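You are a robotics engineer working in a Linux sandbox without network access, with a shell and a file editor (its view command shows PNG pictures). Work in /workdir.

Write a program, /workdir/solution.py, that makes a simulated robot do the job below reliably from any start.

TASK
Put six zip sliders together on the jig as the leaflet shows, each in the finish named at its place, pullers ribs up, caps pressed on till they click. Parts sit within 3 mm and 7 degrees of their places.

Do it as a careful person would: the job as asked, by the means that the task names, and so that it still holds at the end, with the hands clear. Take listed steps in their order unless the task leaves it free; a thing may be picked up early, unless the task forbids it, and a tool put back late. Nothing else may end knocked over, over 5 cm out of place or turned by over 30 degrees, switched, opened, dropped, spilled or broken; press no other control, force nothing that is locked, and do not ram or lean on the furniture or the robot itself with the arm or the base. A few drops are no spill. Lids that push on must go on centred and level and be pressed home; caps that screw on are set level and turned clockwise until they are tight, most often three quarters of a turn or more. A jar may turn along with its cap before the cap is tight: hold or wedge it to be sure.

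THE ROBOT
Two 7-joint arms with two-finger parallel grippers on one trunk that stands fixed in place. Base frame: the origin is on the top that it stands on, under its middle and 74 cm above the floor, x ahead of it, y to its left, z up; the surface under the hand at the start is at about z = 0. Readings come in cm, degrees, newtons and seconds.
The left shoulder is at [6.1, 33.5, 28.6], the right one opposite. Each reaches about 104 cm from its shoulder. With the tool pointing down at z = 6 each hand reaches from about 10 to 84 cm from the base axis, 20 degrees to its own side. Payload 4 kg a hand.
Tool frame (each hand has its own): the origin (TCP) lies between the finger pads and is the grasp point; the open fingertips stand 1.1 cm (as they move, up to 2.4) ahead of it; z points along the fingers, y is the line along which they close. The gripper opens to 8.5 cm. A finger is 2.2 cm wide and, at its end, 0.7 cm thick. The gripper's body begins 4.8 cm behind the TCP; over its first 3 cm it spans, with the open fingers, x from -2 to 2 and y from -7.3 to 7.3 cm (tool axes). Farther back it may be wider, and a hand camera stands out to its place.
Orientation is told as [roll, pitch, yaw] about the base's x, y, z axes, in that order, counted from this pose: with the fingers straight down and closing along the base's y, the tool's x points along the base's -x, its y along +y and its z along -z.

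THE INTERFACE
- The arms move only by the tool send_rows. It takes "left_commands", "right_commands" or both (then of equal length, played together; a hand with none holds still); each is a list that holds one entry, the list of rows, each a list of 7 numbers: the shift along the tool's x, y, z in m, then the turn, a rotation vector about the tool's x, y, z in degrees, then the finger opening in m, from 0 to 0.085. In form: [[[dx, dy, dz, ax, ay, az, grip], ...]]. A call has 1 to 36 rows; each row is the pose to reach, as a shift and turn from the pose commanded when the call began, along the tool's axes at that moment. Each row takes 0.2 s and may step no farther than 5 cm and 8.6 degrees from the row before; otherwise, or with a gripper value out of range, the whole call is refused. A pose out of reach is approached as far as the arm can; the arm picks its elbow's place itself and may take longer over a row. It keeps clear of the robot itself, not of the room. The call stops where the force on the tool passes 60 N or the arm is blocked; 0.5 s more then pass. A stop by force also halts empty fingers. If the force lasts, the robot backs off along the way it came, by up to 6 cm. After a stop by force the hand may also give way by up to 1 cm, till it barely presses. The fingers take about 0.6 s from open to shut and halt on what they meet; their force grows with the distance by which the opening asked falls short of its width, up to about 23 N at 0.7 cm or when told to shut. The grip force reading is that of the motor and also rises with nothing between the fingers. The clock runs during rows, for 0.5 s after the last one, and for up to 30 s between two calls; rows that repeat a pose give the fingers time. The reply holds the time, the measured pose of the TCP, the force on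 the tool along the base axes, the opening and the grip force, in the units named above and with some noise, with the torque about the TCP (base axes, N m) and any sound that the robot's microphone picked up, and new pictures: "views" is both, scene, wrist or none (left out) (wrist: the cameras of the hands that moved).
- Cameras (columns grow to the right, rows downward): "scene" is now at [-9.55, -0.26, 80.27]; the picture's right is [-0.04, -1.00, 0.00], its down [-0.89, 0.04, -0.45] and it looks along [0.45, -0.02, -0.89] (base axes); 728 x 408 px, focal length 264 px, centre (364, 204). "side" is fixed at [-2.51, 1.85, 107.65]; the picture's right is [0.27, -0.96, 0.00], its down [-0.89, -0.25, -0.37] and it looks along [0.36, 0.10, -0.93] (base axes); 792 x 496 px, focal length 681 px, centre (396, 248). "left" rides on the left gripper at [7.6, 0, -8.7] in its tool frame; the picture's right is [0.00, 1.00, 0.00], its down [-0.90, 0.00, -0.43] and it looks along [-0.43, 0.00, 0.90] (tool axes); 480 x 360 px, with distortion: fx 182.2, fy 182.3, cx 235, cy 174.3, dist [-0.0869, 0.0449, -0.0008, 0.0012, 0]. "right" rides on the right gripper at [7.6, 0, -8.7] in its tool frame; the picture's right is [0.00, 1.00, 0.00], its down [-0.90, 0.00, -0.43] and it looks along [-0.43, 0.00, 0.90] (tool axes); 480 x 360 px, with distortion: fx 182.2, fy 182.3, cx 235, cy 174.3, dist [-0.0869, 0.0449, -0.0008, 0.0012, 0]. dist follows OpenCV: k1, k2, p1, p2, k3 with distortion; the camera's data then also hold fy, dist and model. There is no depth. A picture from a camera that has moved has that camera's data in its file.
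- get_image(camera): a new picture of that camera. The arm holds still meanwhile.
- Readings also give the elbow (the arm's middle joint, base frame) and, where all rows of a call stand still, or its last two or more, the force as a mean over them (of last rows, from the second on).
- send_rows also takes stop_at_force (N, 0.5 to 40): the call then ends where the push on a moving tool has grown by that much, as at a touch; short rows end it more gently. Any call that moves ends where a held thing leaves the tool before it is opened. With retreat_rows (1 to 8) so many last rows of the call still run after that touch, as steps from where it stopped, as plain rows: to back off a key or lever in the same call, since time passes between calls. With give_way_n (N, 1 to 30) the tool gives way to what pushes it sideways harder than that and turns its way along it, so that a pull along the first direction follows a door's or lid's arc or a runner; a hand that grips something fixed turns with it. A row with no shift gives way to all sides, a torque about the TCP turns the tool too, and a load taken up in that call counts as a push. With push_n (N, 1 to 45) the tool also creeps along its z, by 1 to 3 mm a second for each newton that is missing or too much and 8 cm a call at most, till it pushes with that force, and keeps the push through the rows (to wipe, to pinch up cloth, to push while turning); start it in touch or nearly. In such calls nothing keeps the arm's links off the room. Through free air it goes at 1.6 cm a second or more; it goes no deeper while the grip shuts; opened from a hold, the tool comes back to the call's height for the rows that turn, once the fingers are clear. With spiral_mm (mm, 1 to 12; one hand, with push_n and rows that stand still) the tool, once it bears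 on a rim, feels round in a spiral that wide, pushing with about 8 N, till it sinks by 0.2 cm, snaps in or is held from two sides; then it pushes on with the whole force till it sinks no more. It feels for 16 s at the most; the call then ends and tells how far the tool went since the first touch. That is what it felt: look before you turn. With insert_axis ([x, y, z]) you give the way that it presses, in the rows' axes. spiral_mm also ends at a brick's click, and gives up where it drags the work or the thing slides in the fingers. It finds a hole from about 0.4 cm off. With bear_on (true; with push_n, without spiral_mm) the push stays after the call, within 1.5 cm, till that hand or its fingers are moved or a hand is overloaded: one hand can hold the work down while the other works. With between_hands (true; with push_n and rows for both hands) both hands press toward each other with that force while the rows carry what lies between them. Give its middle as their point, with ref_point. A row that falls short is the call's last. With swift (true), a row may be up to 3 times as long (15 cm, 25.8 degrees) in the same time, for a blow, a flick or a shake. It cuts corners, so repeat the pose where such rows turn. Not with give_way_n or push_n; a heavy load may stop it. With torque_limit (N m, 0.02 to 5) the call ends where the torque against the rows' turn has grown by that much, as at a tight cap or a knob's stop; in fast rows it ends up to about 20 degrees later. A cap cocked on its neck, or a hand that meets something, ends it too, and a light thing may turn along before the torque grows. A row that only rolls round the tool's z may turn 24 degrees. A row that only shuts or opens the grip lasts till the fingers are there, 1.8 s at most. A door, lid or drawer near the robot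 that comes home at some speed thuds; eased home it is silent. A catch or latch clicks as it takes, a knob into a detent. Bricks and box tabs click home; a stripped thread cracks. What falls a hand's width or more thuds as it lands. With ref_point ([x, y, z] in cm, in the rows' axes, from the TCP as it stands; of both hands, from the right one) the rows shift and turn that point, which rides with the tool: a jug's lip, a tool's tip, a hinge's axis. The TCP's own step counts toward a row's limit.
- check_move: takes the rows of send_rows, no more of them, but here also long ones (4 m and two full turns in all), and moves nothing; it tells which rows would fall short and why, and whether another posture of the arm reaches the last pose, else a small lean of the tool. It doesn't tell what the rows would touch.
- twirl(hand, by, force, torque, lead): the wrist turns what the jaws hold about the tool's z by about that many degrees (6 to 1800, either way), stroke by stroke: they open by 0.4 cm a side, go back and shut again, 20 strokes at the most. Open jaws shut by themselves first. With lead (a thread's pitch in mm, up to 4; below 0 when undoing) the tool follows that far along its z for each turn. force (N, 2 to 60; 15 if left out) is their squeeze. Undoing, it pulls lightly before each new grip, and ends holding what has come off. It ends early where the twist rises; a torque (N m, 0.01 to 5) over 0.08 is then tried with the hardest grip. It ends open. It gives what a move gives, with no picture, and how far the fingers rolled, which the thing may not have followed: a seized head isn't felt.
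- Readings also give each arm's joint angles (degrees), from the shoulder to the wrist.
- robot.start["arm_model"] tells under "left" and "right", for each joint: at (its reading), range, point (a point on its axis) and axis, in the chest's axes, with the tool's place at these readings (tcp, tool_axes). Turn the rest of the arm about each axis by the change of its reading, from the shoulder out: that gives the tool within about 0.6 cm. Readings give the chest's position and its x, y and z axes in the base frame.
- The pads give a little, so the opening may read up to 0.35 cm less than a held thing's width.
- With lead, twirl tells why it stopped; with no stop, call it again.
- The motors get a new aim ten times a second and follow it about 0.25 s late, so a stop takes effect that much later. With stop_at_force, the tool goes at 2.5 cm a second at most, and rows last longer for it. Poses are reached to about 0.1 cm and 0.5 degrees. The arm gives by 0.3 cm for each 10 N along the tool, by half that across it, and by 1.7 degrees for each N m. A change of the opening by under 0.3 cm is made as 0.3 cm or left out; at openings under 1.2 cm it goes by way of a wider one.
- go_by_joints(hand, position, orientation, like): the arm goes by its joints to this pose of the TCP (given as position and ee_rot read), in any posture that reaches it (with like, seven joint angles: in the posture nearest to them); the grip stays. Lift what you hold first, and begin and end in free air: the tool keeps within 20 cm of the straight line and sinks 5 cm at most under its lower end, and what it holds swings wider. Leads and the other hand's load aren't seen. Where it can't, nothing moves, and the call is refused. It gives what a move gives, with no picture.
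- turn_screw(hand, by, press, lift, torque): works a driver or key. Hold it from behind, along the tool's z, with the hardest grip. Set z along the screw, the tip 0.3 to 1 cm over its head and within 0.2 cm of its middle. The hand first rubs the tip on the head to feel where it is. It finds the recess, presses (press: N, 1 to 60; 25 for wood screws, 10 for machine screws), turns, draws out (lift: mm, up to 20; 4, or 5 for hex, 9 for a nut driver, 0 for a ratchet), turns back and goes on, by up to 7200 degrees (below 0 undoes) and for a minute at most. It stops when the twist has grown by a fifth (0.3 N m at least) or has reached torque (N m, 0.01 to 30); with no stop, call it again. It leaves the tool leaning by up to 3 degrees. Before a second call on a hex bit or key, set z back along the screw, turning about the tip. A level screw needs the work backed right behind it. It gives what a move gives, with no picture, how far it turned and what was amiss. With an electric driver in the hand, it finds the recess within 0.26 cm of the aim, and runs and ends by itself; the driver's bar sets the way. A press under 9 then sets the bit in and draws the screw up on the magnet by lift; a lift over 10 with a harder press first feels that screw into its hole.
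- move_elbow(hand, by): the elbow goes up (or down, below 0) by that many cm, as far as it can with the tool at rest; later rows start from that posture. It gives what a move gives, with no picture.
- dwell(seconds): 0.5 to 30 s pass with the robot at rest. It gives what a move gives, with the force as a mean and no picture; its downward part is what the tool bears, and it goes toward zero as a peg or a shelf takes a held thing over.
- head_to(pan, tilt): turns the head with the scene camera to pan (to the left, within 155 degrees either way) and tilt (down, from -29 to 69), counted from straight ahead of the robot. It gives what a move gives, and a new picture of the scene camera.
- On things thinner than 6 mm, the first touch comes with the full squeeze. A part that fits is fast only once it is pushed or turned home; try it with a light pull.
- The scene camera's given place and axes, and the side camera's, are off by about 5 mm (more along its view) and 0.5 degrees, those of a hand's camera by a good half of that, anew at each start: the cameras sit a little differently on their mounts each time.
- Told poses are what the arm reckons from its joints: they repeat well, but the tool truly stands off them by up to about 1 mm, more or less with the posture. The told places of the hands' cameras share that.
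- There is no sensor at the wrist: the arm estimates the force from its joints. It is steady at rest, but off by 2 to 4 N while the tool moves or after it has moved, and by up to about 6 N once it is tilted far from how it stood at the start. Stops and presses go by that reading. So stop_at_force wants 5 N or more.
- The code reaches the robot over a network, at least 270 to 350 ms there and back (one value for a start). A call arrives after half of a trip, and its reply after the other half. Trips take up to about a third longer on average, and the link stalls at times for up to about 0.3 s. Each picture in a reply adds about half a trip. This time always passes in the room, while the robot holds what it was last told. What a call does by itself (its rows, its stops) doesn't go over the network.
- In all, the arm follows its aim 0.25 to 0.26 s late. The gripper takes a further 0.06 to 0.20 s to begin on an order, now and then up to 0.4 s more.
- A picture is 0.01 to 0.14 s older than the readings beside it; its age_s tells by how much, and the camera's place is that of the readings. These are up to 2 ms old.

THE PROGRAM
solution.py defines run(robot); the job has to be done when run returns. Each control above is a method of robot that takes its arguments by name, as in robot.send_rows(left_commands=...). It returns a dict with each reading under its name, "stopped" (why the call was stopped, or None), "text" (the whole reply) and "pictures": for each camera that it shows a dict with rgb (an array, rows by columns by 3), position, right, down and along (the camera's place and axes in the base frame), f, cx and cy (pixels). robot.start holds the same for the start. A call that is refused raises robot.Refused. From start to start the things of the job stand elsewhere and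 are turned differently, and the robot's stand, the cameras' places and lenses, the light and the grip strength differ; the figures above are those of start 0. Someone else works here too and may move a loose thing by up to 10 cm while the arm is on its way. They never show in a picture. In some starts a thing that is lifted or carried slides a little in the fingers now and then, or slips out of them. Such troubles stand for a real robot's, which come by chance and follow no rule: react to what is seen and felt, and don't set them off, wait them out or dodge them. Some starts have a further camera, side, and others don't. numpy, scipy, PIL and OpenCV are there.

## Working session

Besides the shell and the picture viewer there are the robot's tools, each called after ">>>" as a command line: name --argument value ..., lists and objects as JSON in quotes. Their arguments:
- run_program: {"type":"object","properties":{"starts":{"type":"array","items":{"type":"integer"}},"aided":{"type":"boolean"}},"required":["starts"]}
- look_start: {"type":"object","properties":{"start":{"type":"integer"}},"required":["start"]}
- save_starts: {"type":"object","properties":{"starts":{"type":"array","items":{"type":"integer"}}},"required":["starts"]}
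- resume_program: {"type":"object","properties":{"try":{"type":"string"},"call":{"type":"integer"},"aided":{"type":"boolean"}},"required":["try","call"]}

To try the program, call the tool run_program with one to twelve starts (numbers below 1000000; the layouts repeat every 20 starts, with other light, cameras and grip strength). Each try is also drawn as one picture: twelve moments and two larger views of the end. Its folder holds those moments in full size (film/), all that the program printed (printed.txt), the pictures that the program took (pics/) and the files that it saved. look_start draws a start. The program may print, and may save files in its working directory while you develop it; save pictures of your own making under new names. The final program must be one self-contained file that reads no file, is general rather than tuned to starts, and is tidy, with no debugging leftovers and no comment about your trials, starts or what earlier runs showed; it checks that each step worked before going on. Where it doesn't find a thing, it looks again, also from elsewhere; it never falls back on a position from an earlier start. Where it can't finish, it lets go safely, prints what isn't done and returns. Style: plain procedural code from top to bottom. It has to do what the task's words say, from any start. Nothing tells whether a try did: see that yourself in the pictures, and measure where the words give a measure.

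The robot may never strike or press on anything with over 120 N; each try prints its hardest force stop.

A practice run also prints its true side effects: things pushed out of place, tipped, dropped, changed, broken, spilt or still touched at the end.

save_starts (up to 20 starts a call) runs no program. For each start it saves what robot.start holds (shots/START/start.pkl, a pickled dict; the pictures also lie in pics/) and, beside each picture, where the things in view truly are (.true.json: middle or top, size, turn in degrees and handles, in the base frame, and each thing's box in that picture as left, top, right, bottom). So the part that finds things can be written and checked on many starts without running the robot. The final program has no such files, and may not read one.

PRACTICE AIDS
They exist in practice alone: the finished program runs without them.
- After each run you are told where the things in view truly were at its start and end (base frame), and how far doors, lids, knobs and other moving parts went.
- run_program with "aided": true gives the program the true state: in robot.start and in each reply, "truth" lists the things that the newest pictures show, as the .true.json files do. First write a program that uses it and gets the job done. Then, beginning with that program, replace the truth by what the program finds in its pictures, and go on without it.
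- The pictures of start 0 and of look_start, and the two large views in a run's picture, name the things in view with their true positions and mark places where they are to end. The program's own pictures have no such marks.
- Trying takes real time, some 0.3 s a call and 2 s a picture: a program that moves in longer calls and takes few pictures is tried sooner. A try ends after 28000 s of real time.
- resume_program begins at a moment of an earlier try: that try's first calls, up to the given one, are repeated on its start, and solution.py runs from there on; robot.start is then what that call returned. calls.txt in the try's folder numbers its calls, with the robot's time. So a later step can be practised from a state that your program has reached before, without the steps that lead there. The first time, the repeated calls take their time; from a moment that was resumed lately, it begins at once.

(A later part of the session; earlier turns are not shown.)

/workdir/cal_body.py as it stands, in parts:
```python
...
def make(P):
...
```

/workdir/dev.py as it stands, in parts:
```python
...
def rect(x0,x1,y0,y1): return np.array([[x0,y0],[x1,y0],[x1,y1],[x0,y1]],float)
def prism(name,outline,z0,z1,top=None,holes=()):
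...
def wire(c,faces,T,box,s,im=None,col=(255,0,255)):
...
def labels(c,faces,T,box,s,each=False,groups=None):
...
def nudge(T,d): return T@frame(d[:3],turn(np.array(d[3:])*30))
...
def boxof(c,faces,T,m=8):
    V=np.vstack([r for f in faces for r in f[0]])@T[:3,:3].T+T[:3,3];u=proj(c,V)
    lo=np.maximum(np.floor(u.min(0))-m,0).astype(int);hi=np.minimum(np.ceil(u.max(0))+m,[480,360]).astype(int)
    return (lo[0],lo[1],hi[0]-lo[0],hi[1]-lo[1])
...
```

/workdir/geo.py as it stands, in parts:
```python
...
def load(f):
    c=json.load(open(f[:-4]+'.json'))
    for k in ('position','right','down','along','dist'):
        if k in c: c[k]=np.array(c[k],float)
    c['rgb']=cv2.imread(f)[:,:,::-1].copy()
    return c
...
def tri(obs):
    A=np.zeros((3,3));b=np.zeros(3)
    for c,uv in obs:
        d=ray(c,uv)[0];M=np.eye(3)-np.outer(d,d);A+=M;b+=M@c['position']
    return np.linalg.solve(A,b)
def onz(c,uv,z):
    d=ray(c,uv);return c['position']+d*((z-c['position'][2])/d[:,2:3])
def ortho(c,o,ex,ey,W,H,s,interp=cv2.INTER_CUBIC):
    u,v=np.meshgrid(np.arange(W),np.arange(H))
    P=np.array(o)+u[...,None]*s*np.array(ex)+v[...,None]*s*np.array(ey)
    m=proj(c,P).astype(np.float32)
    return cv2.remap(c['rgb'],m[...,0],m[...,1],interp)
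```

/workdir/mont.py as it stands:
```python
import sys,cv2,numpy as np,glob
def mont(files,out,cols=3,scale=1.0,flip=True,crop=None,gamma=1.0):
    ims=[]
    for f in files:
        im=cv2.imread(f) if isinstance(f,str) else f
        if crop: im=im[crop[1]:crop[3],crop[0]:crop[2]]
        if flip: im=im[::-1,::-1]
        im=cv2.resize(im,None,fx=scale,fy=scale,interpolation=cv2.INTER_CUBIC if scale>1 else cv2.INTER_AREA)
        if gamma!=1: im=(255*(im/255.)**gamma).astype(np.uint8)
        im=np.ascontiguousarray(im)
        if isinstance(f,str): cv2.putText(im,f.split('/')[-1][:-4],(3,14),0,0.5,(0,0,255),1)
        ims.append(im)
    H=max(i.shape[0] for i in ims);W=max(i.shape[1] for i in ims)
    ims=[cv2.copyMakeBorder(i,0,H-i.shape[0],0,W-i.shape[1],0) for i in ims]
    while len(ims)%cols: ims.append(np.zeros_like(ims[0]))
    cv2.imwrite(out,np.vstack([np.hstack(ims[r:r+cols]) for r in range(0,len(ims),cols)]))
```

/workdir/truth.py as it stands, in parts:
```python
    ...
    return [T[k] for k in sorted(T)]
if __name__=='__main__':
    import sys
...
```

View /workdir/v/a.png

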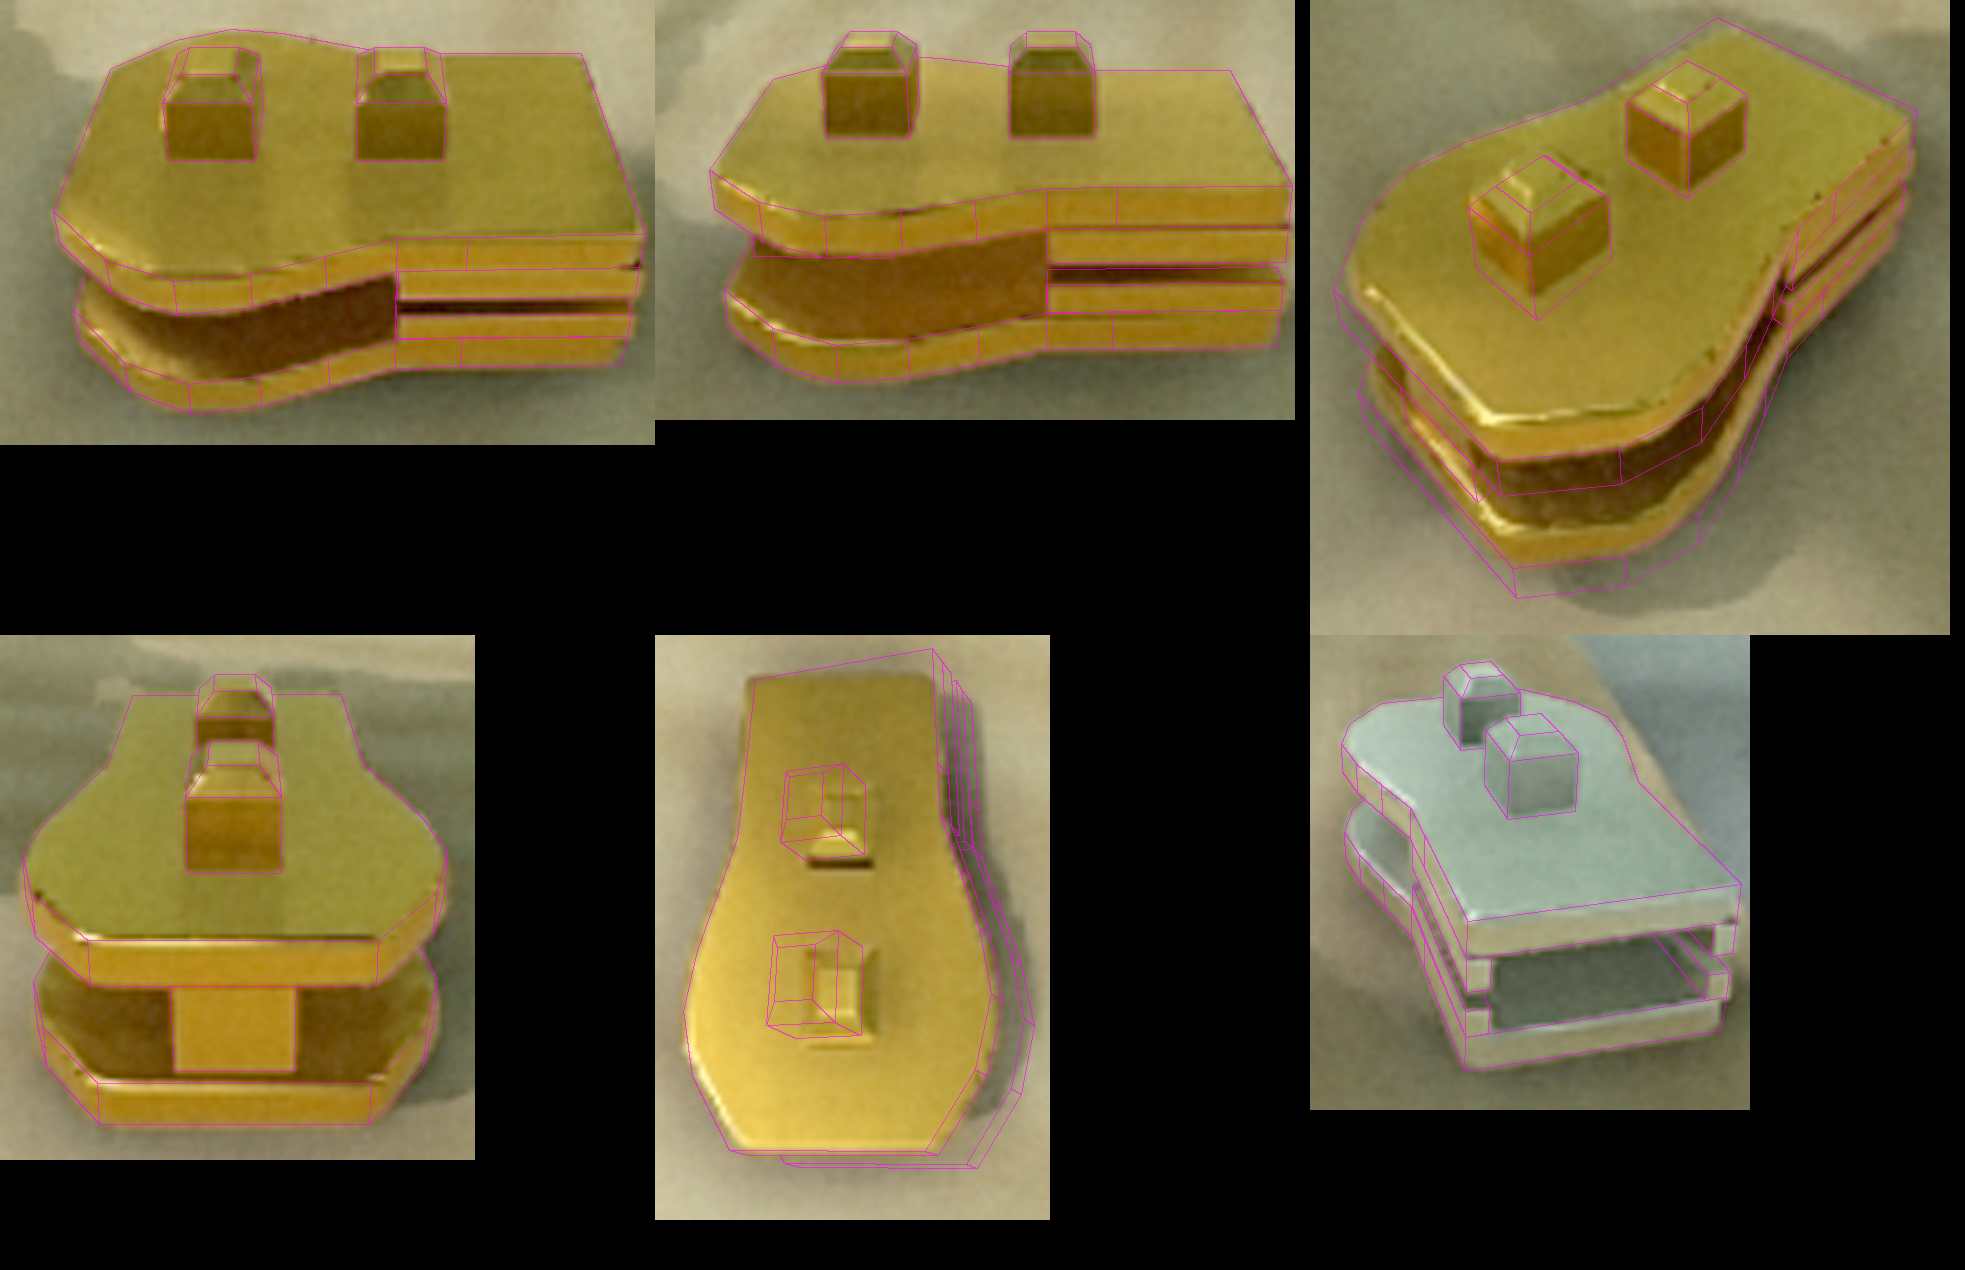

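```bash
cd /workdir; cat > dev2.py <<'EOF'
"""Band-pass model fitting used for measuring shapes."""
from dev import *
MIX=np.array([[.33,.34,.33],[1.0,-1.0,0],[.5,.5,-1.0]],np.float32)
def band(a,blur,wide):
    if blur: a=cv2.GaussianBlur(a,(0,0),blur)
    return a-cv2.GaussianBlur(a,(0,0),wide)
def group_ids(F):
    names={};return [names.setdefault(f[2],len(names)+1) for f in F]
def linearise(c,box,F,T,variants,blur,wide,extra=0,s=5,mask=None):
    x0,y0,w,h=box;groups=group_ids(F);G=max(groups)+1
    I=band(c['rgb'][y0:y0+h,x0:x0+w].astype(np.float32)@MIX.T,extra,wide).reshape(-1,3)
    bl=np.hypot(blur,extra)
    L=labels(c,F,T,box,s,groups=groups)
    used=[g for g in np.unique(L) if g]
    A=np.stack([band(cv2.resize((L==g).astype(np.float32),(w,h),interpolation=cv2.INTER_AREA),bl,wide).ravel() for g in used],1)
    m=np.ones(len(I),np.float32) if mask is None else mask[y0:y0+h,x0:x0+w].ravel().astype(np.float32)
    wt=m
    for k in range(2):
        Aw=A*wt[:,None];C=np.linalg.solve(Aw.T@A+0.05*np.eye(len(used)),Aw.T@I);r=I-A@C;wt=m/(1+(r**2).sum(1)/100)
    lut=np.zeros((G,3),np.float32);lut[used]=C
    def img(F2,T2): return band(cv2.resize(lut[labels(c,F2,T2,box,s,groups=groups)],(w,h),interpolation=cv2.INTER_AREA),bl,wide).reshape(-1,3)
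    J=[]
    Aw=A*wt[:,None];Pm=np.linalg.solve(Aw.T@A+0.05*np.eye(len(used)),Aw.T)
    for (Fa,Ta),(Fb,Tb) in variants:
        d=img(Fa,Ta)-img(Fb,Tb);J.append((d-A@(Pm@d)).ravel())
    J=np.array(J,float);W=np.repeat(wt,3)
    return (J*W)@J.T,(J*W)@r.ravel(),(m*np.log1p((r**2).sum(1)/100)).sum()
def joint(make,P,free,views,iters=6,wide=3,blur=0.6,extra=0,step=0.02,dofs=range(6),rs=30,mask=None,s=5):
    dofs=list(dofs);nd=len(dofs);sc=np.array([1,1,1,rs/30,rs/30,rs/30])
    for it in range(iters):
        n=len(free)+nd*len(views);H=np.zeros((n,n));b=np.zeros(n);tot=0
        F=make(P);Fp=[(make({**P,k:P[k]+step}),make({**P,k:P[k]-step})) for k in free]
        for vi,(c,T,box) in enumerate(views):
            var=[((a,T),(bb,T)) for a,bb in Fp]+[((F,nudge(T,np.eye(6)[k]*step*sc)),(F,nudge(T,-np.eye(6)[k]*step*sc))) for k in dofs]
            h,g,e=linearise(c,box,F,T,var,blur,wide,extra,mask=mask,s=s);tot+=e
            idx=list(range(len(free)))+[len(free)+nd*vi+k for k in range(nd)]
            H[np.ix_(idx,idx)]+=h;b[idx]+=g
        d=np.linalg.solve(H+np.eye(n)*20,b)*2*step*1.3
        d=np.clip(d,-5*step,5*step)
        for k,v in zip(free,d):P[k]+=v
        for vi,v in enumerate(views):
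            e=np.zeros(6);e[dofs]=d[len(free)+nd*vi:len(free)+nd*vi+nd];v[1]=nudge(v[1],e*sc)
    print('cost',round(tot),{k:round(float(P[k]),3) for k in free},flush=True)
def report(views):
    for c,T,b in views: print(T[:3,3].round(2),Rot.from_matrix(T[:3,:3]).as_euler('xyz',degrees=True).round(2))
def finger_mask(c):
    g=cv2.GaussianBlur(c['rgb'],(0,0),1).astype(int)
    m=np.ones((360,480),np.uint8)
    for poly in ([(150,197),(176,197),(178,235),(150,290),(330,290),(294,235),(296,197),(322,197),(362,243),(420,250),(480,300),(480,360),(0,360),(0,300),(55,250),(110,243)],):
        cv2.fillPoly(m,[np.array(poly)],0)
    return cv2.erode(m,np.ones((7,7),np.uint8))
EOF
python3 -c "
from dev2 import *
a=load('runs/002_start0/pics/027_right.png');b=load('runs/002_start0/pics/029_right.png')
F=lambda x,y,col,row:(479-(x-480*col),359-(y-360*row))
for p,q in (((1073,916),(1501,886)),((1335,916),(1864,886)),((1082,967),(1500,957)),((1329,967),(1868,957))):
    print(tri([(a,F(*p,2,2)),(b,F(*q,3,2))]), onz(a,F(*p,2,2),1.7))
print(onz(a,[F(1030,1042,2,2),F(1379,1041,2,2)],1.7))
from mont import *
c=load('shots/4/pics/000_side.png')
im=ortho(c,[55,32,0.9],[0,-1,0],[-1,0,0],1500,800,0.05)[:,:,::-1].copy()
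for k in range(0,1500,100): cv2.putText(im,str(32-k//20),(k,12),0,0.4,(0,0,255));cv2.line(im,(k,15),(k,22),(0,0,255))
for k in range(0,800,100): cv2.putText(im,str(55-k//20),(10,k+4),0,0.4,(0,0,255));cv2.line(im,(0,k),(8,k),(0,0,255))
cv2.imwrite('v/a.png',im)
"
```

```text
[36.5202491  19.64536234  3.2693827 ] [[37.13018542 20.90239437  1.7       ]]
[ 36.74429508 -13.18389383   2.89167204] [[ 37.15406638 -14.1782766    1.7       ]]
[30.41435626 16.48634208  3.72236955] [[30.66904181 17.80455238  1.7       ]]
[ 30.51555936 -10.62318345   2.88379806] [[ 30.65530066 -11.42266005   1.7       ]]
[[ 23.64806965  20.75918585   1.7       ]
 [ 23.6993553  -14.19726994   1.7       ]]
```

View /workdir/v/a.png

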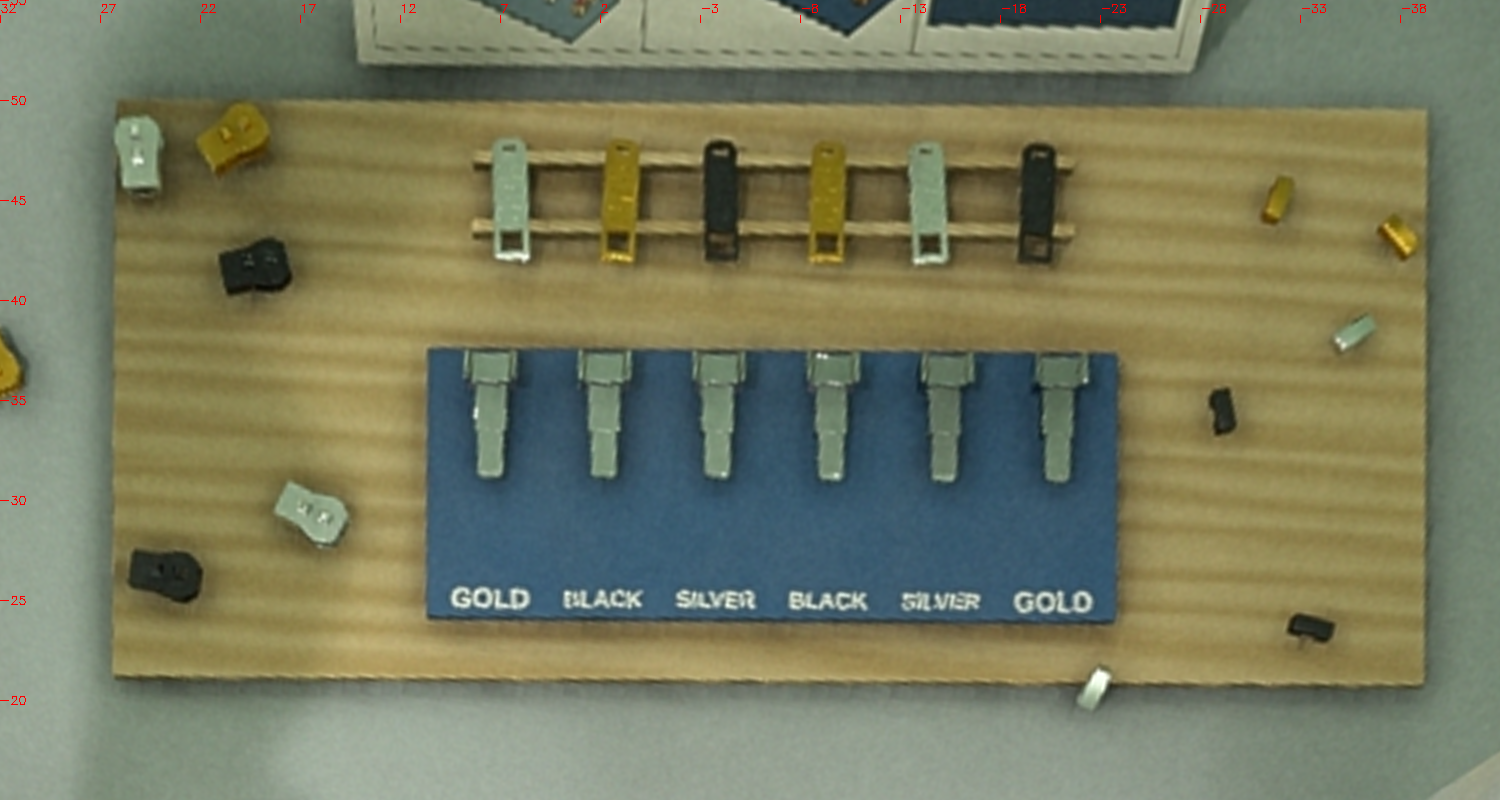

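```bash
cd /workdir; cat > m1.py <<'EOF'
import numpy as np, cv2, pickle, time
from types import SimpleNamespace
from scipy.spatial.transform import Rotation
DOWN = np.diag([-1.0, 1.0, -1.0])
def frame(position=(0, 0, 0), axes=np.eye(3)):
    pose = np.eye(4); pose[:3, :3], pose[:3, 3] = axes, position
    return pose
def turn(x=0.0, y=0.0, z=0.0):
    return Rotation.from_rotvec([x, y, z], degrees=True).as_matrix()
def hand_at(position, yaw, pitch=0.0, roll=0.0):
    return frame(position, turn(z=yaw) @ turn(y=pitch) @ turn(x=roll) @ DOWN)
def wrap(a): return (a + 180.0) % 360.0 - 180.0
def tool_pose(job, hand):
    return frame(job.now[hand + "_position"], Rotation.from_euler("xyz", job.now[hand + "_ee_rot"], degrees=True).as_matrix() @ DOWN)
def yaw_and_lean(pose):
    axis = np.cross([0, 0, -1], pose[:3, 2]); sine = np.linalg.norm(axis)
    lean = axis * np.degrees(np.arctan2(sine, -pose[2, 2])) / max(sine, 1e-9)
    upright = turn(*-lean) @ pose[:3, :3] @ DOWN
    return np.degrees(np.arctan2(upright[1, 0], upright[0, 0])), lean
def wrist_roll(job, hand, pose):
    out = pose[:3, 3] - 31 * pose[:3, 2] - job.shoulder[hand]
    return wrap(yaw_and_lean(pose)[0] - np.degrees(np.arctan2(out[1], out[0])) - 180)
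def path(job, hand, goals, step=4.5, turn_step=7.5):
    at = job.aim[hand]; joints = job.now[hand + "_joint angles"]
    felt = job.roll_sign[hand] * (joints[4] + joints[6])
    roll = felt + wrap(wrist_roll(job, hand, at) - felt)
    poses = []
    for goal in goals:
        (yaw0, lean0), (yaw1, lean1) = yaw_and_lean(at), yaw_and_lean(goal)
        by = wrap(yaw1 - yaw0); end = wrist_roll(job, hand, goal)
        if abs(by) > 30:
            by = end - roll + wrap(by - (end - roll))
        roll = roll + by + wrap(end - roll - by)
        n = int(np.ceil(max(np.linalg.norm(goal[:3, 3] - at[:3, 3]) / step, (abs(by) + np.linalg.norm(lean1 - lean0)) / turn_step, 1e-6)))
        for s in np.arange(1, n + 1) / n:
            poses.append(frame(at[:3, 3] + s * (goal[:3, 3] - at[:3, 3]), turn(*(lean0 + s * (lean1 - lean0))) @ turn(z=yaw0 + s * by) @ DOWN))
        at = goal
    return poses
def as_rows(origin, poses, grip):
    rows = []
    for pose in poses:
        local = np.linalg.inv(origin) @ pose
        rows.append([float(v) for v in (*local[:3, 3] / 100, *Rotation.from_matrix(local[:3, :3]).as_rotvec(degrees=True), grip / 100)])
    return rows
def move(job, hand, goals, grip=None, hold=0, step=4.5, views=None, **options):
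    if grip is not None: job.grip[hand] = grip
    poses = path(job, hand, goals, step) or [job.aim[hand]]
    poses += poses[-1:] * hold
    while poses:
        part, poses = poses[:22], poses[22:]
        if views and not poses: options['views'] = views
        job.now = job.robot.send_rows(**{hand + "_commands": [as_rows(job.aim[hand], part, job.grip[hand])]}, **options)
        job.aim[hand] = part[-1]
        if job.now["stopped"] or "out of reach" in job.now["text"] or "push_n" in options:
            job.aim[hand] = tool_pose(job, hand)
            return False
    return True
def shifted(pose, x=0.0, y=0.0, z=0.0):
    return frame((x, y, z)) @ pose
def begin(robot):
    job = SimpleNamespace(robot=robot, now=robot.start, aim={}, grip={}, shoulder={}, roll_sign={}, log=[])
    for hand in ("left", "right"):
        arm = robot.start["arm_model"][hand]
        job.aim[hand] = tool_pose(job, hand); job.grip[hand] = 8.5
        job.shoulder[hand] = np.add(arm["point"][1], robot.start["chest position"])
        job.roll_sign[hand] = -np.sign(np.dot(arm["axis"][6], np.array(arm["tool_axes"])[2]))
    return job
def show(job, h, tag=''):
    r = job.now
    print(tag, r['time'], r[h + '_position'], r[h + '_ee_rot'], 'F', r[h + '_contact_force'], 'w', r[h + '_grip_width'], r[h + '_grasp_force'], 'q', np.round(r[h+'_joint angles']).astype(int).tolist(), 'e', np.round(r[h+'_elbow']).astype(int).tolist(), [l[:130] for l in r['text'].split('\n') if not l.startswith(('left_','right_','time','chest','head','left joints','right joints'))] or '')
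def snap(job, h, goals, tag='', grip=None):
    move(job, h, goals, grip=grip, hold=3, views='wrist')
    job.log.append(dict(tag=tag, hand=h, tool=tool_pose(job, h), width=job.now[h + '_grip_width'], cam=job.now['pictures'][h], truth=job.now.get('truth')))
def dump(job):
    pickle.dump(job.log, open('log.pkl', 'wb'))
EOF
cat > e5.py <<'EOF'
def run(robot):
    job=begin(robot)
    P=[t['centre'] for t in robot.start['truth'] if 'puller' in t['name']]
    cx=P[0][0]; cy=max(p[1] for p in P)-13.1
    park={'left':hand_at([36,48,28],200),'right':hand_at([36,-48,28],160)}
    for h in park: move(job,h,[park[h]]); show(job,h,'park')
    for h,sg in (('right',-1),('left',1)):
        move(job,h,[hand_at([cx-10,cy+sg*15,22],180)]); show(job,h,'over')
        for x,y,z,yaw,pitch in ((-11,0,12,180,0),(-16,0,12,180,0),(-11,6,12,180,0),(-11,-6,12,180,0),(-11,0,6,180,0),(-16,0,6,180,0),(-16,6,6,180,0),(-16,-6,6,180,0),(-14,0,7,180,20),(-14,0,7,180,-25),(-12,0,7,90,0),(-12,0,7,-90,0),(-8,0,7,sg*-25,0)):
            snap(job,h,[hand_at([cx+x,cy+y,z],yaw,pitch)],'jig'); 
        show(job,h,'last')
        snap(job,h,[hand_at([cx-6,cy,6.5],180)],'rack'); snap(job,h,[hand_at([cx-2,cy,6.5],180)],'rack')
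        for g in (8.5,6,4,2.5,1.7,0.9,0):
            snap(job,h,[hand_at([cx-9.5,cy,12],180)],'finger',g)
        # touch the plate
        for g in (0,1.7,4):
            move(job,h,[hand_at([cx-17,cy,6],180)],g,hold=3); 
            out=[]
            for z in (4.4,4.2,4.1,4.0,3.9,3.8,3.7,3.6):
                move(job,h,[hand_at([cx-17,cy,z],180)],hold=2); out.append((job.now[h+'_position'][2],job.now[h+'_contact_force'][2]))
                if out[-1][1]>12: break
            print(h,'touch',g,job.now[h+'_grip_width'],out)
        T=hand_at([cx-12,cy,6],180); C=T.copy()
        for k in range(5):
            move(job,h,[shifted(C,z=0.8),C],hold=2,step=0.4); e=tool_pose(job,h)[:3,3]-T[:3,3]; print('err',e.round(2),job.now[h+'_ee_rot'],end='; '); C=shifted(C,*-e)
        print()
        move(job,h,[hand_at([cx-10,cy+sg*15,22],180),park[h]],8.5); show(job,h,'park')
    dump(job)
EOF
cat m1.py e5.py > solution.py
```

```text
(no output)
```

>>> run_program --starts '[6]' --aided true

```text
start 6: the program ran to its end; ended at 261 s after 114 calls; force stops 0; side effects: none; picture: runs/006_start6/film.png
truly, at the start (base frame, cm): gold slider body middle [20.2, 15.3, 1.5], turned -46.0 degrees; gold slider puller middle [44.5, 1.2, 1.9], turned -93.0 degrees; black slider body middle [31.3, 32.7, 0.8], turned 162.0 degrees; black slider puller middle [44.5, -19.6, 1.9], turned -92.0 degrees; silver slider body middle [40.6, 16.9, 1.7], turned -121.0 degrees; silver slider puller middle [44.5, 6.6, 1.9], turned -88.0 degrees; black slider body middle [46.3, 17.1, 1.7], turned 63.0 degrees; black slider puller middle [44.5, -3.9, 1.9], turned -89.0 degrees; silver slider body middle [23.7, 24.4, 1.7], turned -116.0 degrees; silver slider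 puller middle [44.5, -14.2, 1.9], turned -87.0 degrees; gold slider body middle [31.2, 26.2, 1.7], turned 111.0 degrees; gold slider puller middle [44.5, -9.1, 1.9], turned -91.0 degrees; gold slider cap middle [42.0, -29.1, 1.3], turned -83.0 degrees; black slider cap middle [16.4, -37.0, 0.4], turned -113.0 degrees; silver slider cap middle [33.8, -40.7, 0.4], turned -114.0 degrees; black slider cap middle [33.1, -26.5, 1.3], turned -136.0 degrees
truly, at the end (base frame, cm): gold slider body middle [20.2, 15.3, 1.5], turned -46.0 degrees; gold slider puller middle [44.5, 1.1, 1.9], turned -93.0 degrees; black slider body middle [31.3, 32.7, 0.8], turned 162.0 degrees; black slider puller middle [44.5, -19.6, 1.9], turned -92.0 degrees; silver slider body middle [40.6, 16.9, 1.7], turned -121.0 degrees; silver slider puller middle [44.5, 6.6, 1.9], turned -88.0 degrees; black slider body middle [46.3, 17.1, 1.7], turned 63.0 degrees; black slider puller middle [44.5, -3.9, 1.9], turned -89.0 degrees; silver slider body middle [23.7, 24.4, 1.7], turned -116.0 degrees; silver slider puller middle [44.5, -14.2, 1.9], turned -87.0 degrees; gold slider body middle [31.2, 26.2, 1.7], turned 111.0 degrees; gold slider puller middle [44.5, -9.2, 1.9], turned -91.0 degrees; gold slider cap middle [42.0, -29.1, 1.3], turned -83.0 degrees; black slider cap middle [16.4, -37.0, 0.4], turned -113.0 degrees; silver slider cap middle [33.8, -40.7, 0.4], turned -114.0 degrees; black slider cap middle [33.1, -26.5, 1.3], turned -136.0 degrees
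park 7.0 [35.98, 47.97, 27.92] [0.2, 0.2, -160.1] F [2.5, -2.9, -0.8] w 8.51 0.1 q [-33, 6, -7, 106, 0, 68, 6] e [9, 36, 70] 
park 14.3 [35.92, -48.08, 27.97] [0.1, 0.1, 159.8] F [1.8, 0.8, -0.5] w 8.51 0.1 q [-31, 6, -4, 106, 0, 68, 6] e [9, -36, 70] 
over 17.3 [34.48, -21.52, 21.96] [-0.1, 0.0, 179.9] F [0.6, -0.4, 1.0] w 8.51 0.1 q [-2, 8, -26, 117, 4, 56, -26] e [11, -34, 70] 
last 57.2 [36.52, -6.45, 7.03] [0.1, -0.1, 25.0] F [0.2, -2.0, -0.4] w 8.51 0.2 q [-1, 58, -71, 112, 64, 63, 106] e [41, -34, 52] 
right touch 0 0.0 [(4.39, -0.5), (4.28, 2.1), (4.28, 5.8), (4.28, 8.3), (4.28, 11.1), (4.28, 13.7)]
right touch 1.7 1.67 [(4.39, -1.0), (4.32, 2.5), (4.31, 5.6), (4.31, 7.7), (4.31, 10.8), (4.31, 12.9)]
right touch 4 4.05 [(4.4, -0.1), (4.2, 0.7), (4.15, 2.1), (4.15, 3.9), (4.15, 6.5), (4.15, 9.1), (4.15, 11.6), (4.15, 14.3)]
err [-0.01  0.   -0.04] [-0.1, 0.0, 179.9]; err [0.02 0.05 0.04] [-0.1, 0.1, 179.9]; err [ 0.03 -0.06  0.02] [-0.1, 0.1, 179.9]; err [-0.08  0.04  0.  ] [-0.1, 0.1, 179.9]; err [ 0.06  0.01 -0.06] [-0.1, 0.0, 179.9]; 
park 133.3 [35.96, -48.04, 27.96] [-0.1, 0.1, 160.1] F [1.5, 0.8, -1.3] w 8.51 0.0 q [-34, 6, -8, 106, 1, 68, 6] e [9, -36, 70] 
over 136.7 [34.55, 8.63, 22.04] [-0.1, 0.0, 179.9] F [0.4, -1.4, 0.7] w 8.51 0.1 q [13, 18, -36, 106, 12, 60, -53] e [19, 31, 69] 
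last 182.2 [36.55, -6.55, 6.98] [0.0, 0.2, -24.9] F [0.0, -1.0, -0.9] w 8.51 0.1 q [17, 66, -72, 92, 65, 73, 104] e [43, 23, 47] 
left touch 0 0.0 [(4.39, 1.4), (4.3, 4.0), (4.3, 6.8), (4.3, 8.9), (4.3, 11.0), (4.3, 13.3)]
left touch 1.7 1.73 [(4.42, 0.2), (4.32, 3.5), (4.32, 5.5), (4.32, 7.7), (4.32, 9.9), (4.32, 11.9), (4.32, 14.1)]
left touch 4 4.08 [(4.4, 1.2), (4.18, 1.2), (4.15, 3.0), (4.15, 4.3), (4.14, 6.4), (4.14, 8.4), (4.13, 10.6), (4.13, 12.6)]
err [ 0.06 -0.06  0.02] [0.0, 0.0, -179.9]; err [-0.02  0.05  0.02] [0.0, 0.0, -179.9]; err [ 0.01 -0.01 -0.09] [0.0, 0.0, -179.9]; err [ 0.02 -0.04  0.07] [0.0, 0.0, -179.9]; err [-0.04  0.03  0.02] [0.0, 0.0, -179.9]; 
park 260.7 [35.94, 47.84, 28.02] [-0.2, -0.1, -160.2] F [0.3, -3.4, -0.1] w 8.51 0.2 q [-39, 6, -14, 105, 2, 69, 5] e [9, 36, 70]
```

```bash
cd /workdir; cat > cal_jig.py <<'EOF'
from dev2 import *
from mont import mont
import pickle,sys
def make(P):
    F=prism('plate',rect(P['x0'],P['x1'],-P['py'],P['py']),-1,0)
    for k in range(6):
        y=(k-2.5)*P['pitch'];n=str(k)
        F+=prism('t'+n,rect(P['tip'],0,y-P['tw'],y+P['tw']),P['t0'],P['t1'])
        F+=prism('s'+n,rect(0,P['r0'],y-P['sw'],y+P['sw']),P['t0'],P['t1'])+prism('s'+n,rect(0,P['r0'],y-P['sw'],y+P['sw']),0,P['t0'])
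        r=rect(P['r0'],P['r1'],y-P['rw'],y+P['rw'])
        F+=prism('r'+n,r,0,P['t0'])+prism('r'+n,r,P['t0'],P['t1'])+prism('r'+n,r,P['t1'],P['rh'])
        for s in(1,-1):
            F+=prism('w'+n,rect(P['r0'],P['r1'],*sorted((y+s*P['wi'],y+s*P['rw']))),P['rh'],P['wh'])
    return F
P=dict(x0=-9.3,x1=4.15,py=17,pitch=5.6,tip=-2.4,tw=.63,sw=.75,t0=.33,t1=.78,r0=2.4,r1=4.0,rw=1.2,rh=1.1,wi=1.0,wh=1.5)
MOUNT=frame([7.6,0,-8.7],np.array([[0,1,0],[-0.9031,0,-0.4294],[-0.4294,0,0.9031]]).T)
def campose(c): return frame(c['position'],np.array([c['right'],c['down'],c['along']]).T)
def withpose(c,C): return {**c,'position':C[:3,3],'right':C[:3,0],'down':C[:3,1],'along':C[:3,2]}
if __name__=='__main__':
    L=pickle.load(open('runs/006_start6/log.pkl','rb'))
    for h in ('right','left'):
        E=[np.linalg.inv(l['tool'])@campose(l['cam']) for l in L if l['hand']==h]
        print(h,np.mean([e[:3,3] for e in E],0),np.std([e[:3,3] for e in E],0),np.std([e[:3,:3] for e in E],0).max())
    V=[l for l in L if l['tag']=='jig']
    T=frame([33.1,-6.5,1.9]);mask=finger_mask(V[0]['cam'])
    views=[[l['cam'],T.copy(),boxof(l['cam'],make(P),T,10)] for l in V]
    joint(make,P,[],views,4,wide=8,extra=2.5,step=0.08,dofs=(0,1,2),mask=mask,s=2)
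    joint(make,P,[],views,3,wide=5,extra=1.2,step=0.05,rs=5,mask=mask,s=3)
    sub=[views[i] for i in (5,8,9,10,12,18,21,24)]
    joint(make,P,[k for k in P if k!='pitch'],sub,3,wide=4,extra=0.8,step=0.04,rs=5,mask=mask,s=3)
    joint(make,P,[k for k in P if k!='pitch'],sub,3,wide=3,step=0.025,rs=5,mask=mask,s=4)
    joint(make,P,[],views,3,wide=3,step=0.025,rs=5,mask=mask,s=4)
    report(views)
    pickle.dump((P,[v[1] for v in views]),open('jigfit.pkl','wb'))
    mont([wire(c,make(P),T,(110,40,260,160),4) for c,T,b in (views[5],views[10])],'v/a.png',cols=2)
EOF
time python3 cal_jig.py
```

```text
right [ 7.69887586  0.04721744 -8.61755765] [0.04421949 0.0444655  0.01674609] 0.0006085233888777549
left [ 7.6817826   0.03259363 -8.72548818] [0.03608131 0.02392381 0.01427308] 0.0006415873600185778
cost 931771 {}
cost 812852 {}
cost 267433 {'x0': -9.257, 'x1': 4.232, 'py': 17.077, 'tip': -2.285, 'tw': 0.604, 'sw': 0.741, 't0': 0.484, 't1': 0.81, 'r0': 2.463, 'r1': 4.048, 'rw': 1.24, 'rh': 1.033, 'wi': 1.004, 'wh': 1.548}
cost 246897 {'x0': -9.234, 'x1': 4.272, 'py': 17.109, 'tip': -2.249, 'tw': 0.604, 'sw': 0.741, 't0': 0.546, 't1': 0.823, 'r0': 2.489, 'r1': 4.06, 'rw': 1.245, 'rh': 1.021, 'wi': 1.037, 'wh': 1.571}
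cost 687809 {}
[32.98 -6.3   1.56] [0.23 0.46 0.09]
[32.99 -6.31  1.52] [0.22 0.15 0.16]
[32.98 -6.28  1.55] [0.37 0.28 0.01]
[33.03 -6.33  1.61] [-0.13  0.03  0.34]
[32.97 -6.34  1.49] [0.22 0.2  0.09]
[32.84 -6.35  1.54] [0.19 0.17 0.03]
[33.05 -6.34  1.52] [ 0.22 -0.45  0.27]
[32.99 -6.33  1.55] [ 0.11 -0.07 -0.16]
[33.   -6.34  1.47] [ 0.14 -0.12  0.18]
[32.8  -6.34  1.59] [ 0.23  0.19 -0.13]
[33.14 -6.43  1.48] [ 0.19 -0.2  -0.16]
[32.77 -6.68  1.49] [-0.28 -0.27 -0.24]
[33.11 -6.73  1.51] [-0.16  0.26  0.14]
[33.14 -6.52  2.31] [ 0.09  0.63 -0.14]
[33.08 -6.52  2.27] [ 0.09  0.04 -0.01]
[33.09 -6.51  2.3 ] [ 0.37 -0.17 -0.18]
[33.15 -6.52  2.34] [-0.19  0.08  0.03]
[33.07 -6.51  2.28] [ 0.06  0.45 -0.2 ]
[32.52 -6.51  2.25] [ 0.05 -0.28 -0.2 ]
[32.88 -6.52  2.26] [ 0.08 -0.49 -0.02]
[32.94 -6.54  2.27] [ 0.04 -0.55 -0.25]
[32.9  -6.52  2.28] [ 0.09 -0.43  0.1 ]
[33.15 -6.55  2.23] [ 0.06 -0.37 -0.1 ]
[32.96 -6.58  2.24] [ 0.29 -0.2  -0.09]
[32.81 -6.5   2.23] [-0.54  0.24  0.04]
[32.94 -6.57  2.28] [-0.07 -1.15  0.03]
real	2m37.533s
user	4m54.923s
sys	0m14.786s
```

```bash
cd /workdir; export OMP_NUM_THREADS=1 OPENBLAS_NUM_THREADS=1; python3 -c "
from cal_jig import *
L=pickle.load(open('runs/006_start6/log.pkl','rb'))
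for h in ('right','left'):
    l=[l for l in L if l['hand']==h]
    A=np.vstack([np.c_[x['tool'][:3,:3],np.eye(3)] for x in l]);b=np.concatenate([x['cam']['position']-x['tool'][:3,3] for x in l])
    s=np.linalg.lstsq(A,b,rcond=None)[0];print(h,s.round(3),(A@s-b).std())
    print((A@s-b).reshape(-1,3).round(2)[:14].tolist())
"
```

```text
right [ 7.628e+00 -2.000e-03 -8.703e+00  8.500e-02 -6.300e-02 -8.700e-02] 0.012047537963274822
[[0.01, 0.0, 0.01], [0.0, 0.02, -0.01], [-0.02, 0.01, 0.01], [-0.01, 0.02, -0.01], [-0.01, -0.01, -0.0], [0.02, 0.02, -0.01], [0.0, 0.01, -0.01], [0.0, -0.01, -0.01], [-0.01, 0.0, 0.01], [-0.01, -0.01, 0.0], [0.02, 0.01, 0.03], [-0.0, 0.0, 0.01], [-0.02, 0.0, -0.02], [-0.02, 0.02, 0.02]]
left [ 7.636e+00  3.000e-03 -8.656e+00  5.700e-02 -3.500e-02  7.000e-02] 0.01323843825734291
[[-0.01, -0.01, 0.01], [0.01, 0.0, -0.0], [-0.03, -0.02, -0.01], [-0.01, 0.02, -0.01], [0.02, -0.03, 0.01], [0.04, -0.02, 0.02], [0.0, -0.03, 0.03], [0.0, -0.01, 0.03], [-0.01, 0.01, -0.01], [-0.01, 0.02, -0.01], [0.01, -0.0, 0.02], [0.0, 0.01, -0.01], [-0.0, -0.0, 0.02], [-0.02, 0.01, 0.0]]
```

View /workdir/v/a.png

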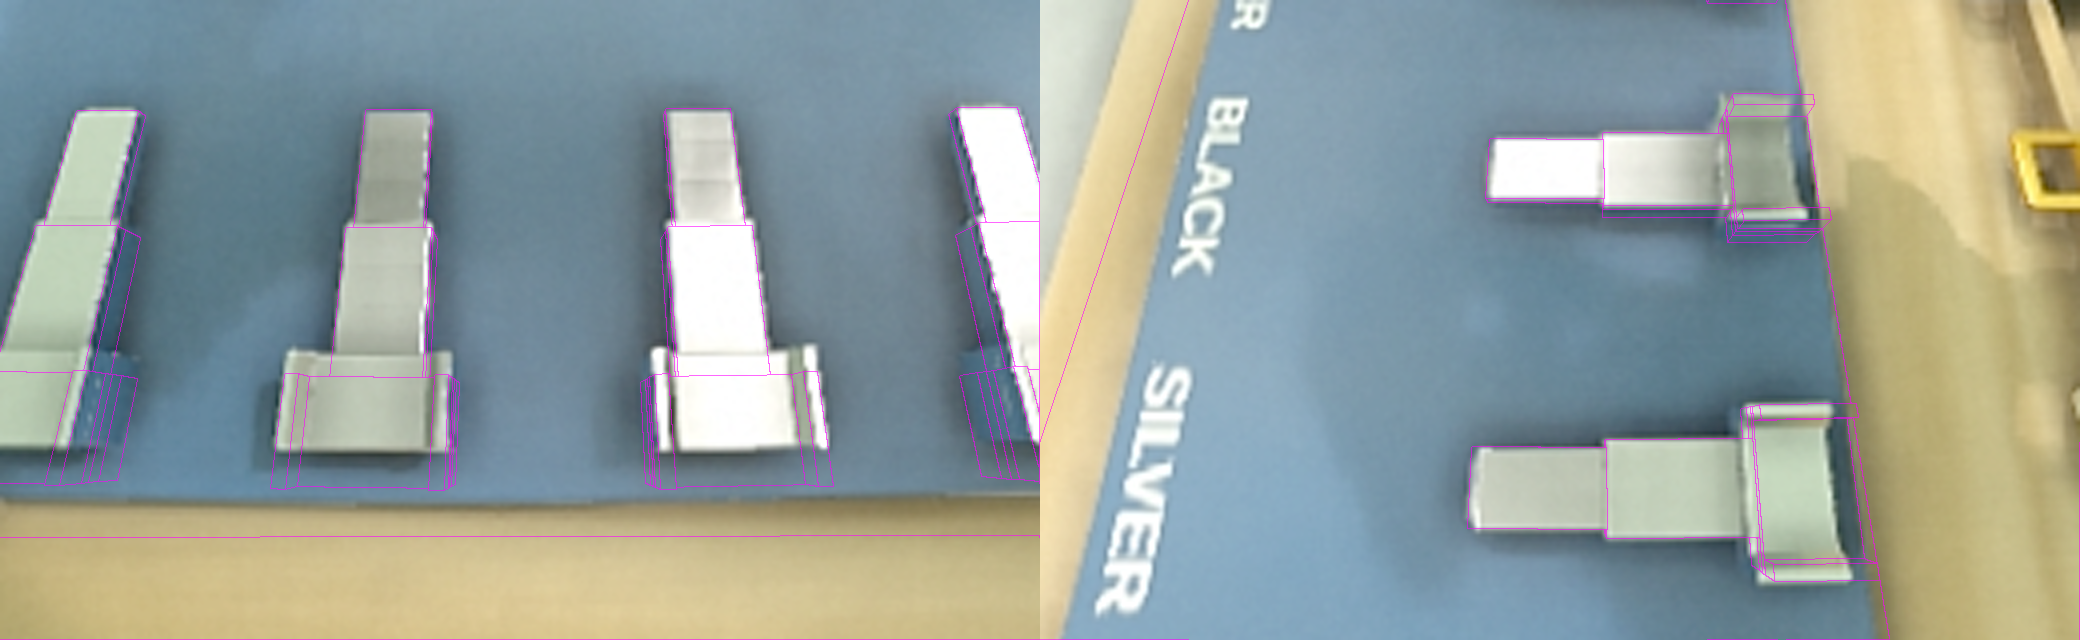

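```bash
cd /workdir; cat >> dev2.py <<'EOF'
def pinhole(c):
    K=np.array([[c['f'],0,c['cx']],[0,c['fy'],c['cy']],[0,0,1.]])
    m=cv2.initUndistortRectifyMap(K,np.array(c['dist'],float),None,K,c['rgb'].shape[1::-1],cv2.CV_32FC1)
    d={k:v for k,v in c.items() if k!='dist'};d['rgb']=cv2.remap(c['rgb'],*m,cv2.INTER_CUBIC);return d
EOF
python3 -c "
from cal_jig import *
np.set_printoptions(linewidth=200,precision=2,suppress=True)
L=pickle.load(open('runs/006_start6/log.pkl','rb'))
V=[l for l in L if l['tag']=='jig']
for i in (5,18):
  for c in (V[i]['cam'],pinhole(V[i]['cam'])):
    g=c['rgb'].astype(float);d=g[...,0]-g[...,2]
    y0=int(np.argmax(np.diff(d[150:185,200:270].mean(1))))+150
    a=d[y0-6:y0+8,130:350];lo=a[:2].mean(0);hi=a[-2:].mean(0)
    e=y0+7.5-((a-lo)/(hi-lo)).sum(0)
    e=e.reshape(-1,10).mean(1);print(e-e.mean())
print(V[5]['cam']['rgb'][62:72,205:213,1])
print(V[5]['cam']['rgb'][75:100:3,215:224,1])
"
```

```text
[nan nan nan nan nan nan nan nan nan nan nan nan nan nan nan nan nan nan nan nan nan nan]
[nan nan nan nan nan nan nan nan nan nan nan nan nan nan nan nan nan nan nan nan nan nan]
[nan nan nan nan nan nan nan nan nan nan nan nan nan nan nan nan nan nan nan nan nan nan]
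[nan nan nan nan nan nan nan nan nan nan nan nan nan nan nan nan nan nan nan nan nan nan]
[[171 169 170 172 171 172 172 172]
 [168 168 170 170 169 170 171 169]
 [164 165 166 167 165 164 166 164]
 [162 162 162 164 163 163 162 162]
 [158 159 159 159 159 160 160 160]
 [154 156 157 158 157 157 156 156]
 [147 150 150 150 149 147 148 149]
 [138 140 140 141 142 139 140 141]
 [127 127 127 128 128 128 130 129]
 [119 117 119 119 118 119 121 120]]
[[ 98  99  99 102 103 102 102 107 106]
 [112 112 112 112 113 113 115 115 115]
 [105 105 107 108 107 109 111 113 114]
 [ 87  91  93  94  97 101 104 109 113]
 [ 85  90  91  93  95  98 104 109 110]
 [ 82  85  90  91  94  96 100 106 107]
 [ 79  83  87  91  92  94  98 104 107]
 [ 76  80  87  88  93  95  97 103 105]
 [ 74  79  84  89  91  95 100 103 105]]<string>:11: RuntimeWarning: divide by zero encountered in divide
<string>:11: RuntimeWarning: invalid value encountered in divide
numpy/_core/_methods.py:51: RuntimeWarning: invalid value encountered in reduce
  return umr_sum(a, axis, dtype, out, keepdims, initial, where)
```

```bash
cd /workdir; python3 -c "
from cal_jig import *
np.set_printoptions(linewidth=200,precision=2,suppress=True)
L=pickle.load(open('runs/006_start6/log.pkl','rb'))
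V=[l for l in L if l['tag']=='jig']
for i in (5,18,4):
  for c in (V[i]['cam'],pinhole(V[i]['cam'])):
    g=c['rgb'].astype(float);d=g[...,0]-g[...,2]
    y0=int(np.argmax(np.diff(d[90:185,200:270].mean(1))))+90
    a=d[y0-6:y0+8,130:350];a=a.reshape(14,-1,10).mean(2);lo=a[:2].mean(0);hi=a[-2:].mean(0)
    e=y0+7.5-((a-lo)/(hi-lo)).sum(0)
    print(y0,e-e.mean())
print(V[5]['cam']['rgb'][63:73,205:213,1])
print(V[5]['cam']['rgb'][75:100:3,196:224,1])
"
```

```text
92 [  4.27   6.58   2.39  -1.65  -1.09  -3.85  -4.62  11.38   2.19   2.15   3.44   3.06  -3.04  -2.77  -2.21  -2.62  -2.32 -19.14   0.26   4.49   3.84  -0.75]
90 [  4.8    5.39   2.06  -2.15  -0.74  -4.3   -4.07  14.66   2.8    2.53   3.26   2.72  -1.63  -1.99  -2.24  -2.06  -1.51 -20.51  -5.71   4.47   4.48  -0.27]
91 [  3.07   3.52   1.22  -2.57  -1.92  -1.5   -1.56  -0.2    1.21   7.88   0.94   3.92   1.58   2.06  -1.21  -1.52  -1.45  -3.43   2.03 -19.31   4.66   2.59]
94 [-0.39 -1.28 -2.9  -0.96 -3.9  10.1  -3.4  -0.46 -2.44  0.57  8.1  -1.   -2.04 -1.86  5.1   0.1  -6.57  1.4   0.13  1.75  1.18 -1.22]
163 [  -1.05   16.34    2.6     2.06    5.37    5.7     6.08    7.29 -100.72    1.89   -1.53    1.48    8.      5.63    5.41    5.24    4.66   10.46    0.8     1.21    9.63    3.45]
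163 [  0.43  -1.02   1.19   1.44   4.37   4.45   4.88   6.17 -52.39   0.9   -2.51   0.5    7.04   4.49   4.28   4.14   3.93  11.76  -0.13   0.87  -6.6    1.82]
[[168 168 170 170 169 170 171 169]
 [164 165 166 167 165 164 166 164]
 [162 162 162 164 163 163 162 162]
 [158 159 159 159 159 160 160 160]
 [154 156 157 158 157 157 156 156]
 [147 150 150 150 149 147 148 149]
 [138 140 140 141 142 139 140 141]
 [127 127 127 128 128 128 130 129]
 [119 117 119 119 118 119 121 120]
 [112 111 112 112 112 111 111 111]]
[[ 96  94  96  97  96  95  95  95  95  95  95  96  96  95  95  99  98  99  99  98  99  99 102 103 102 102 107 106]
 [ 99 100 102 101 100 102 104 103 104 105 105 105 107 106 108 111 111 112 112 112 112 112 112 113 113 115 115 115]
 [ 90  90  89  89  90  90  91  93  95  96  98  98  98  99 100 102 102 101 103 105 105 107 108 107 109 111 113 114]
 [ 65  64  63  64  66  70  70  71  72  72  76  78  78  81  85  88  87  88  89  87  91  93  94  97 101 104 109 113]
 [144 147 149 134  77  84 128 169 171 110  80  74  73  72  77  79  80  80  84  85  90  91  93  95  98 104 109 110]
 [255 255 255 241 152  74 140 255 255  99  60  73  70  69  71  71  74  75  78  82  85  90  91  94  96 100 106 107]
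 [251 250 255 248 187  65  69 255 255 154  81  68  70  63  64  69  69  73  75  79  83  87  91  92  94  98 104 107]
 [255 255 251 252 199  57  72 255 255 219  94  65  69  62  60  65  64  65  70  76  80  87  88  93  95  97 103 105]
 [254 253 252 255 204  64  88 255 255 255  99  61  71  64  58  63  63  64  67  74  79  84  89  91  95 100 103 105]]
```

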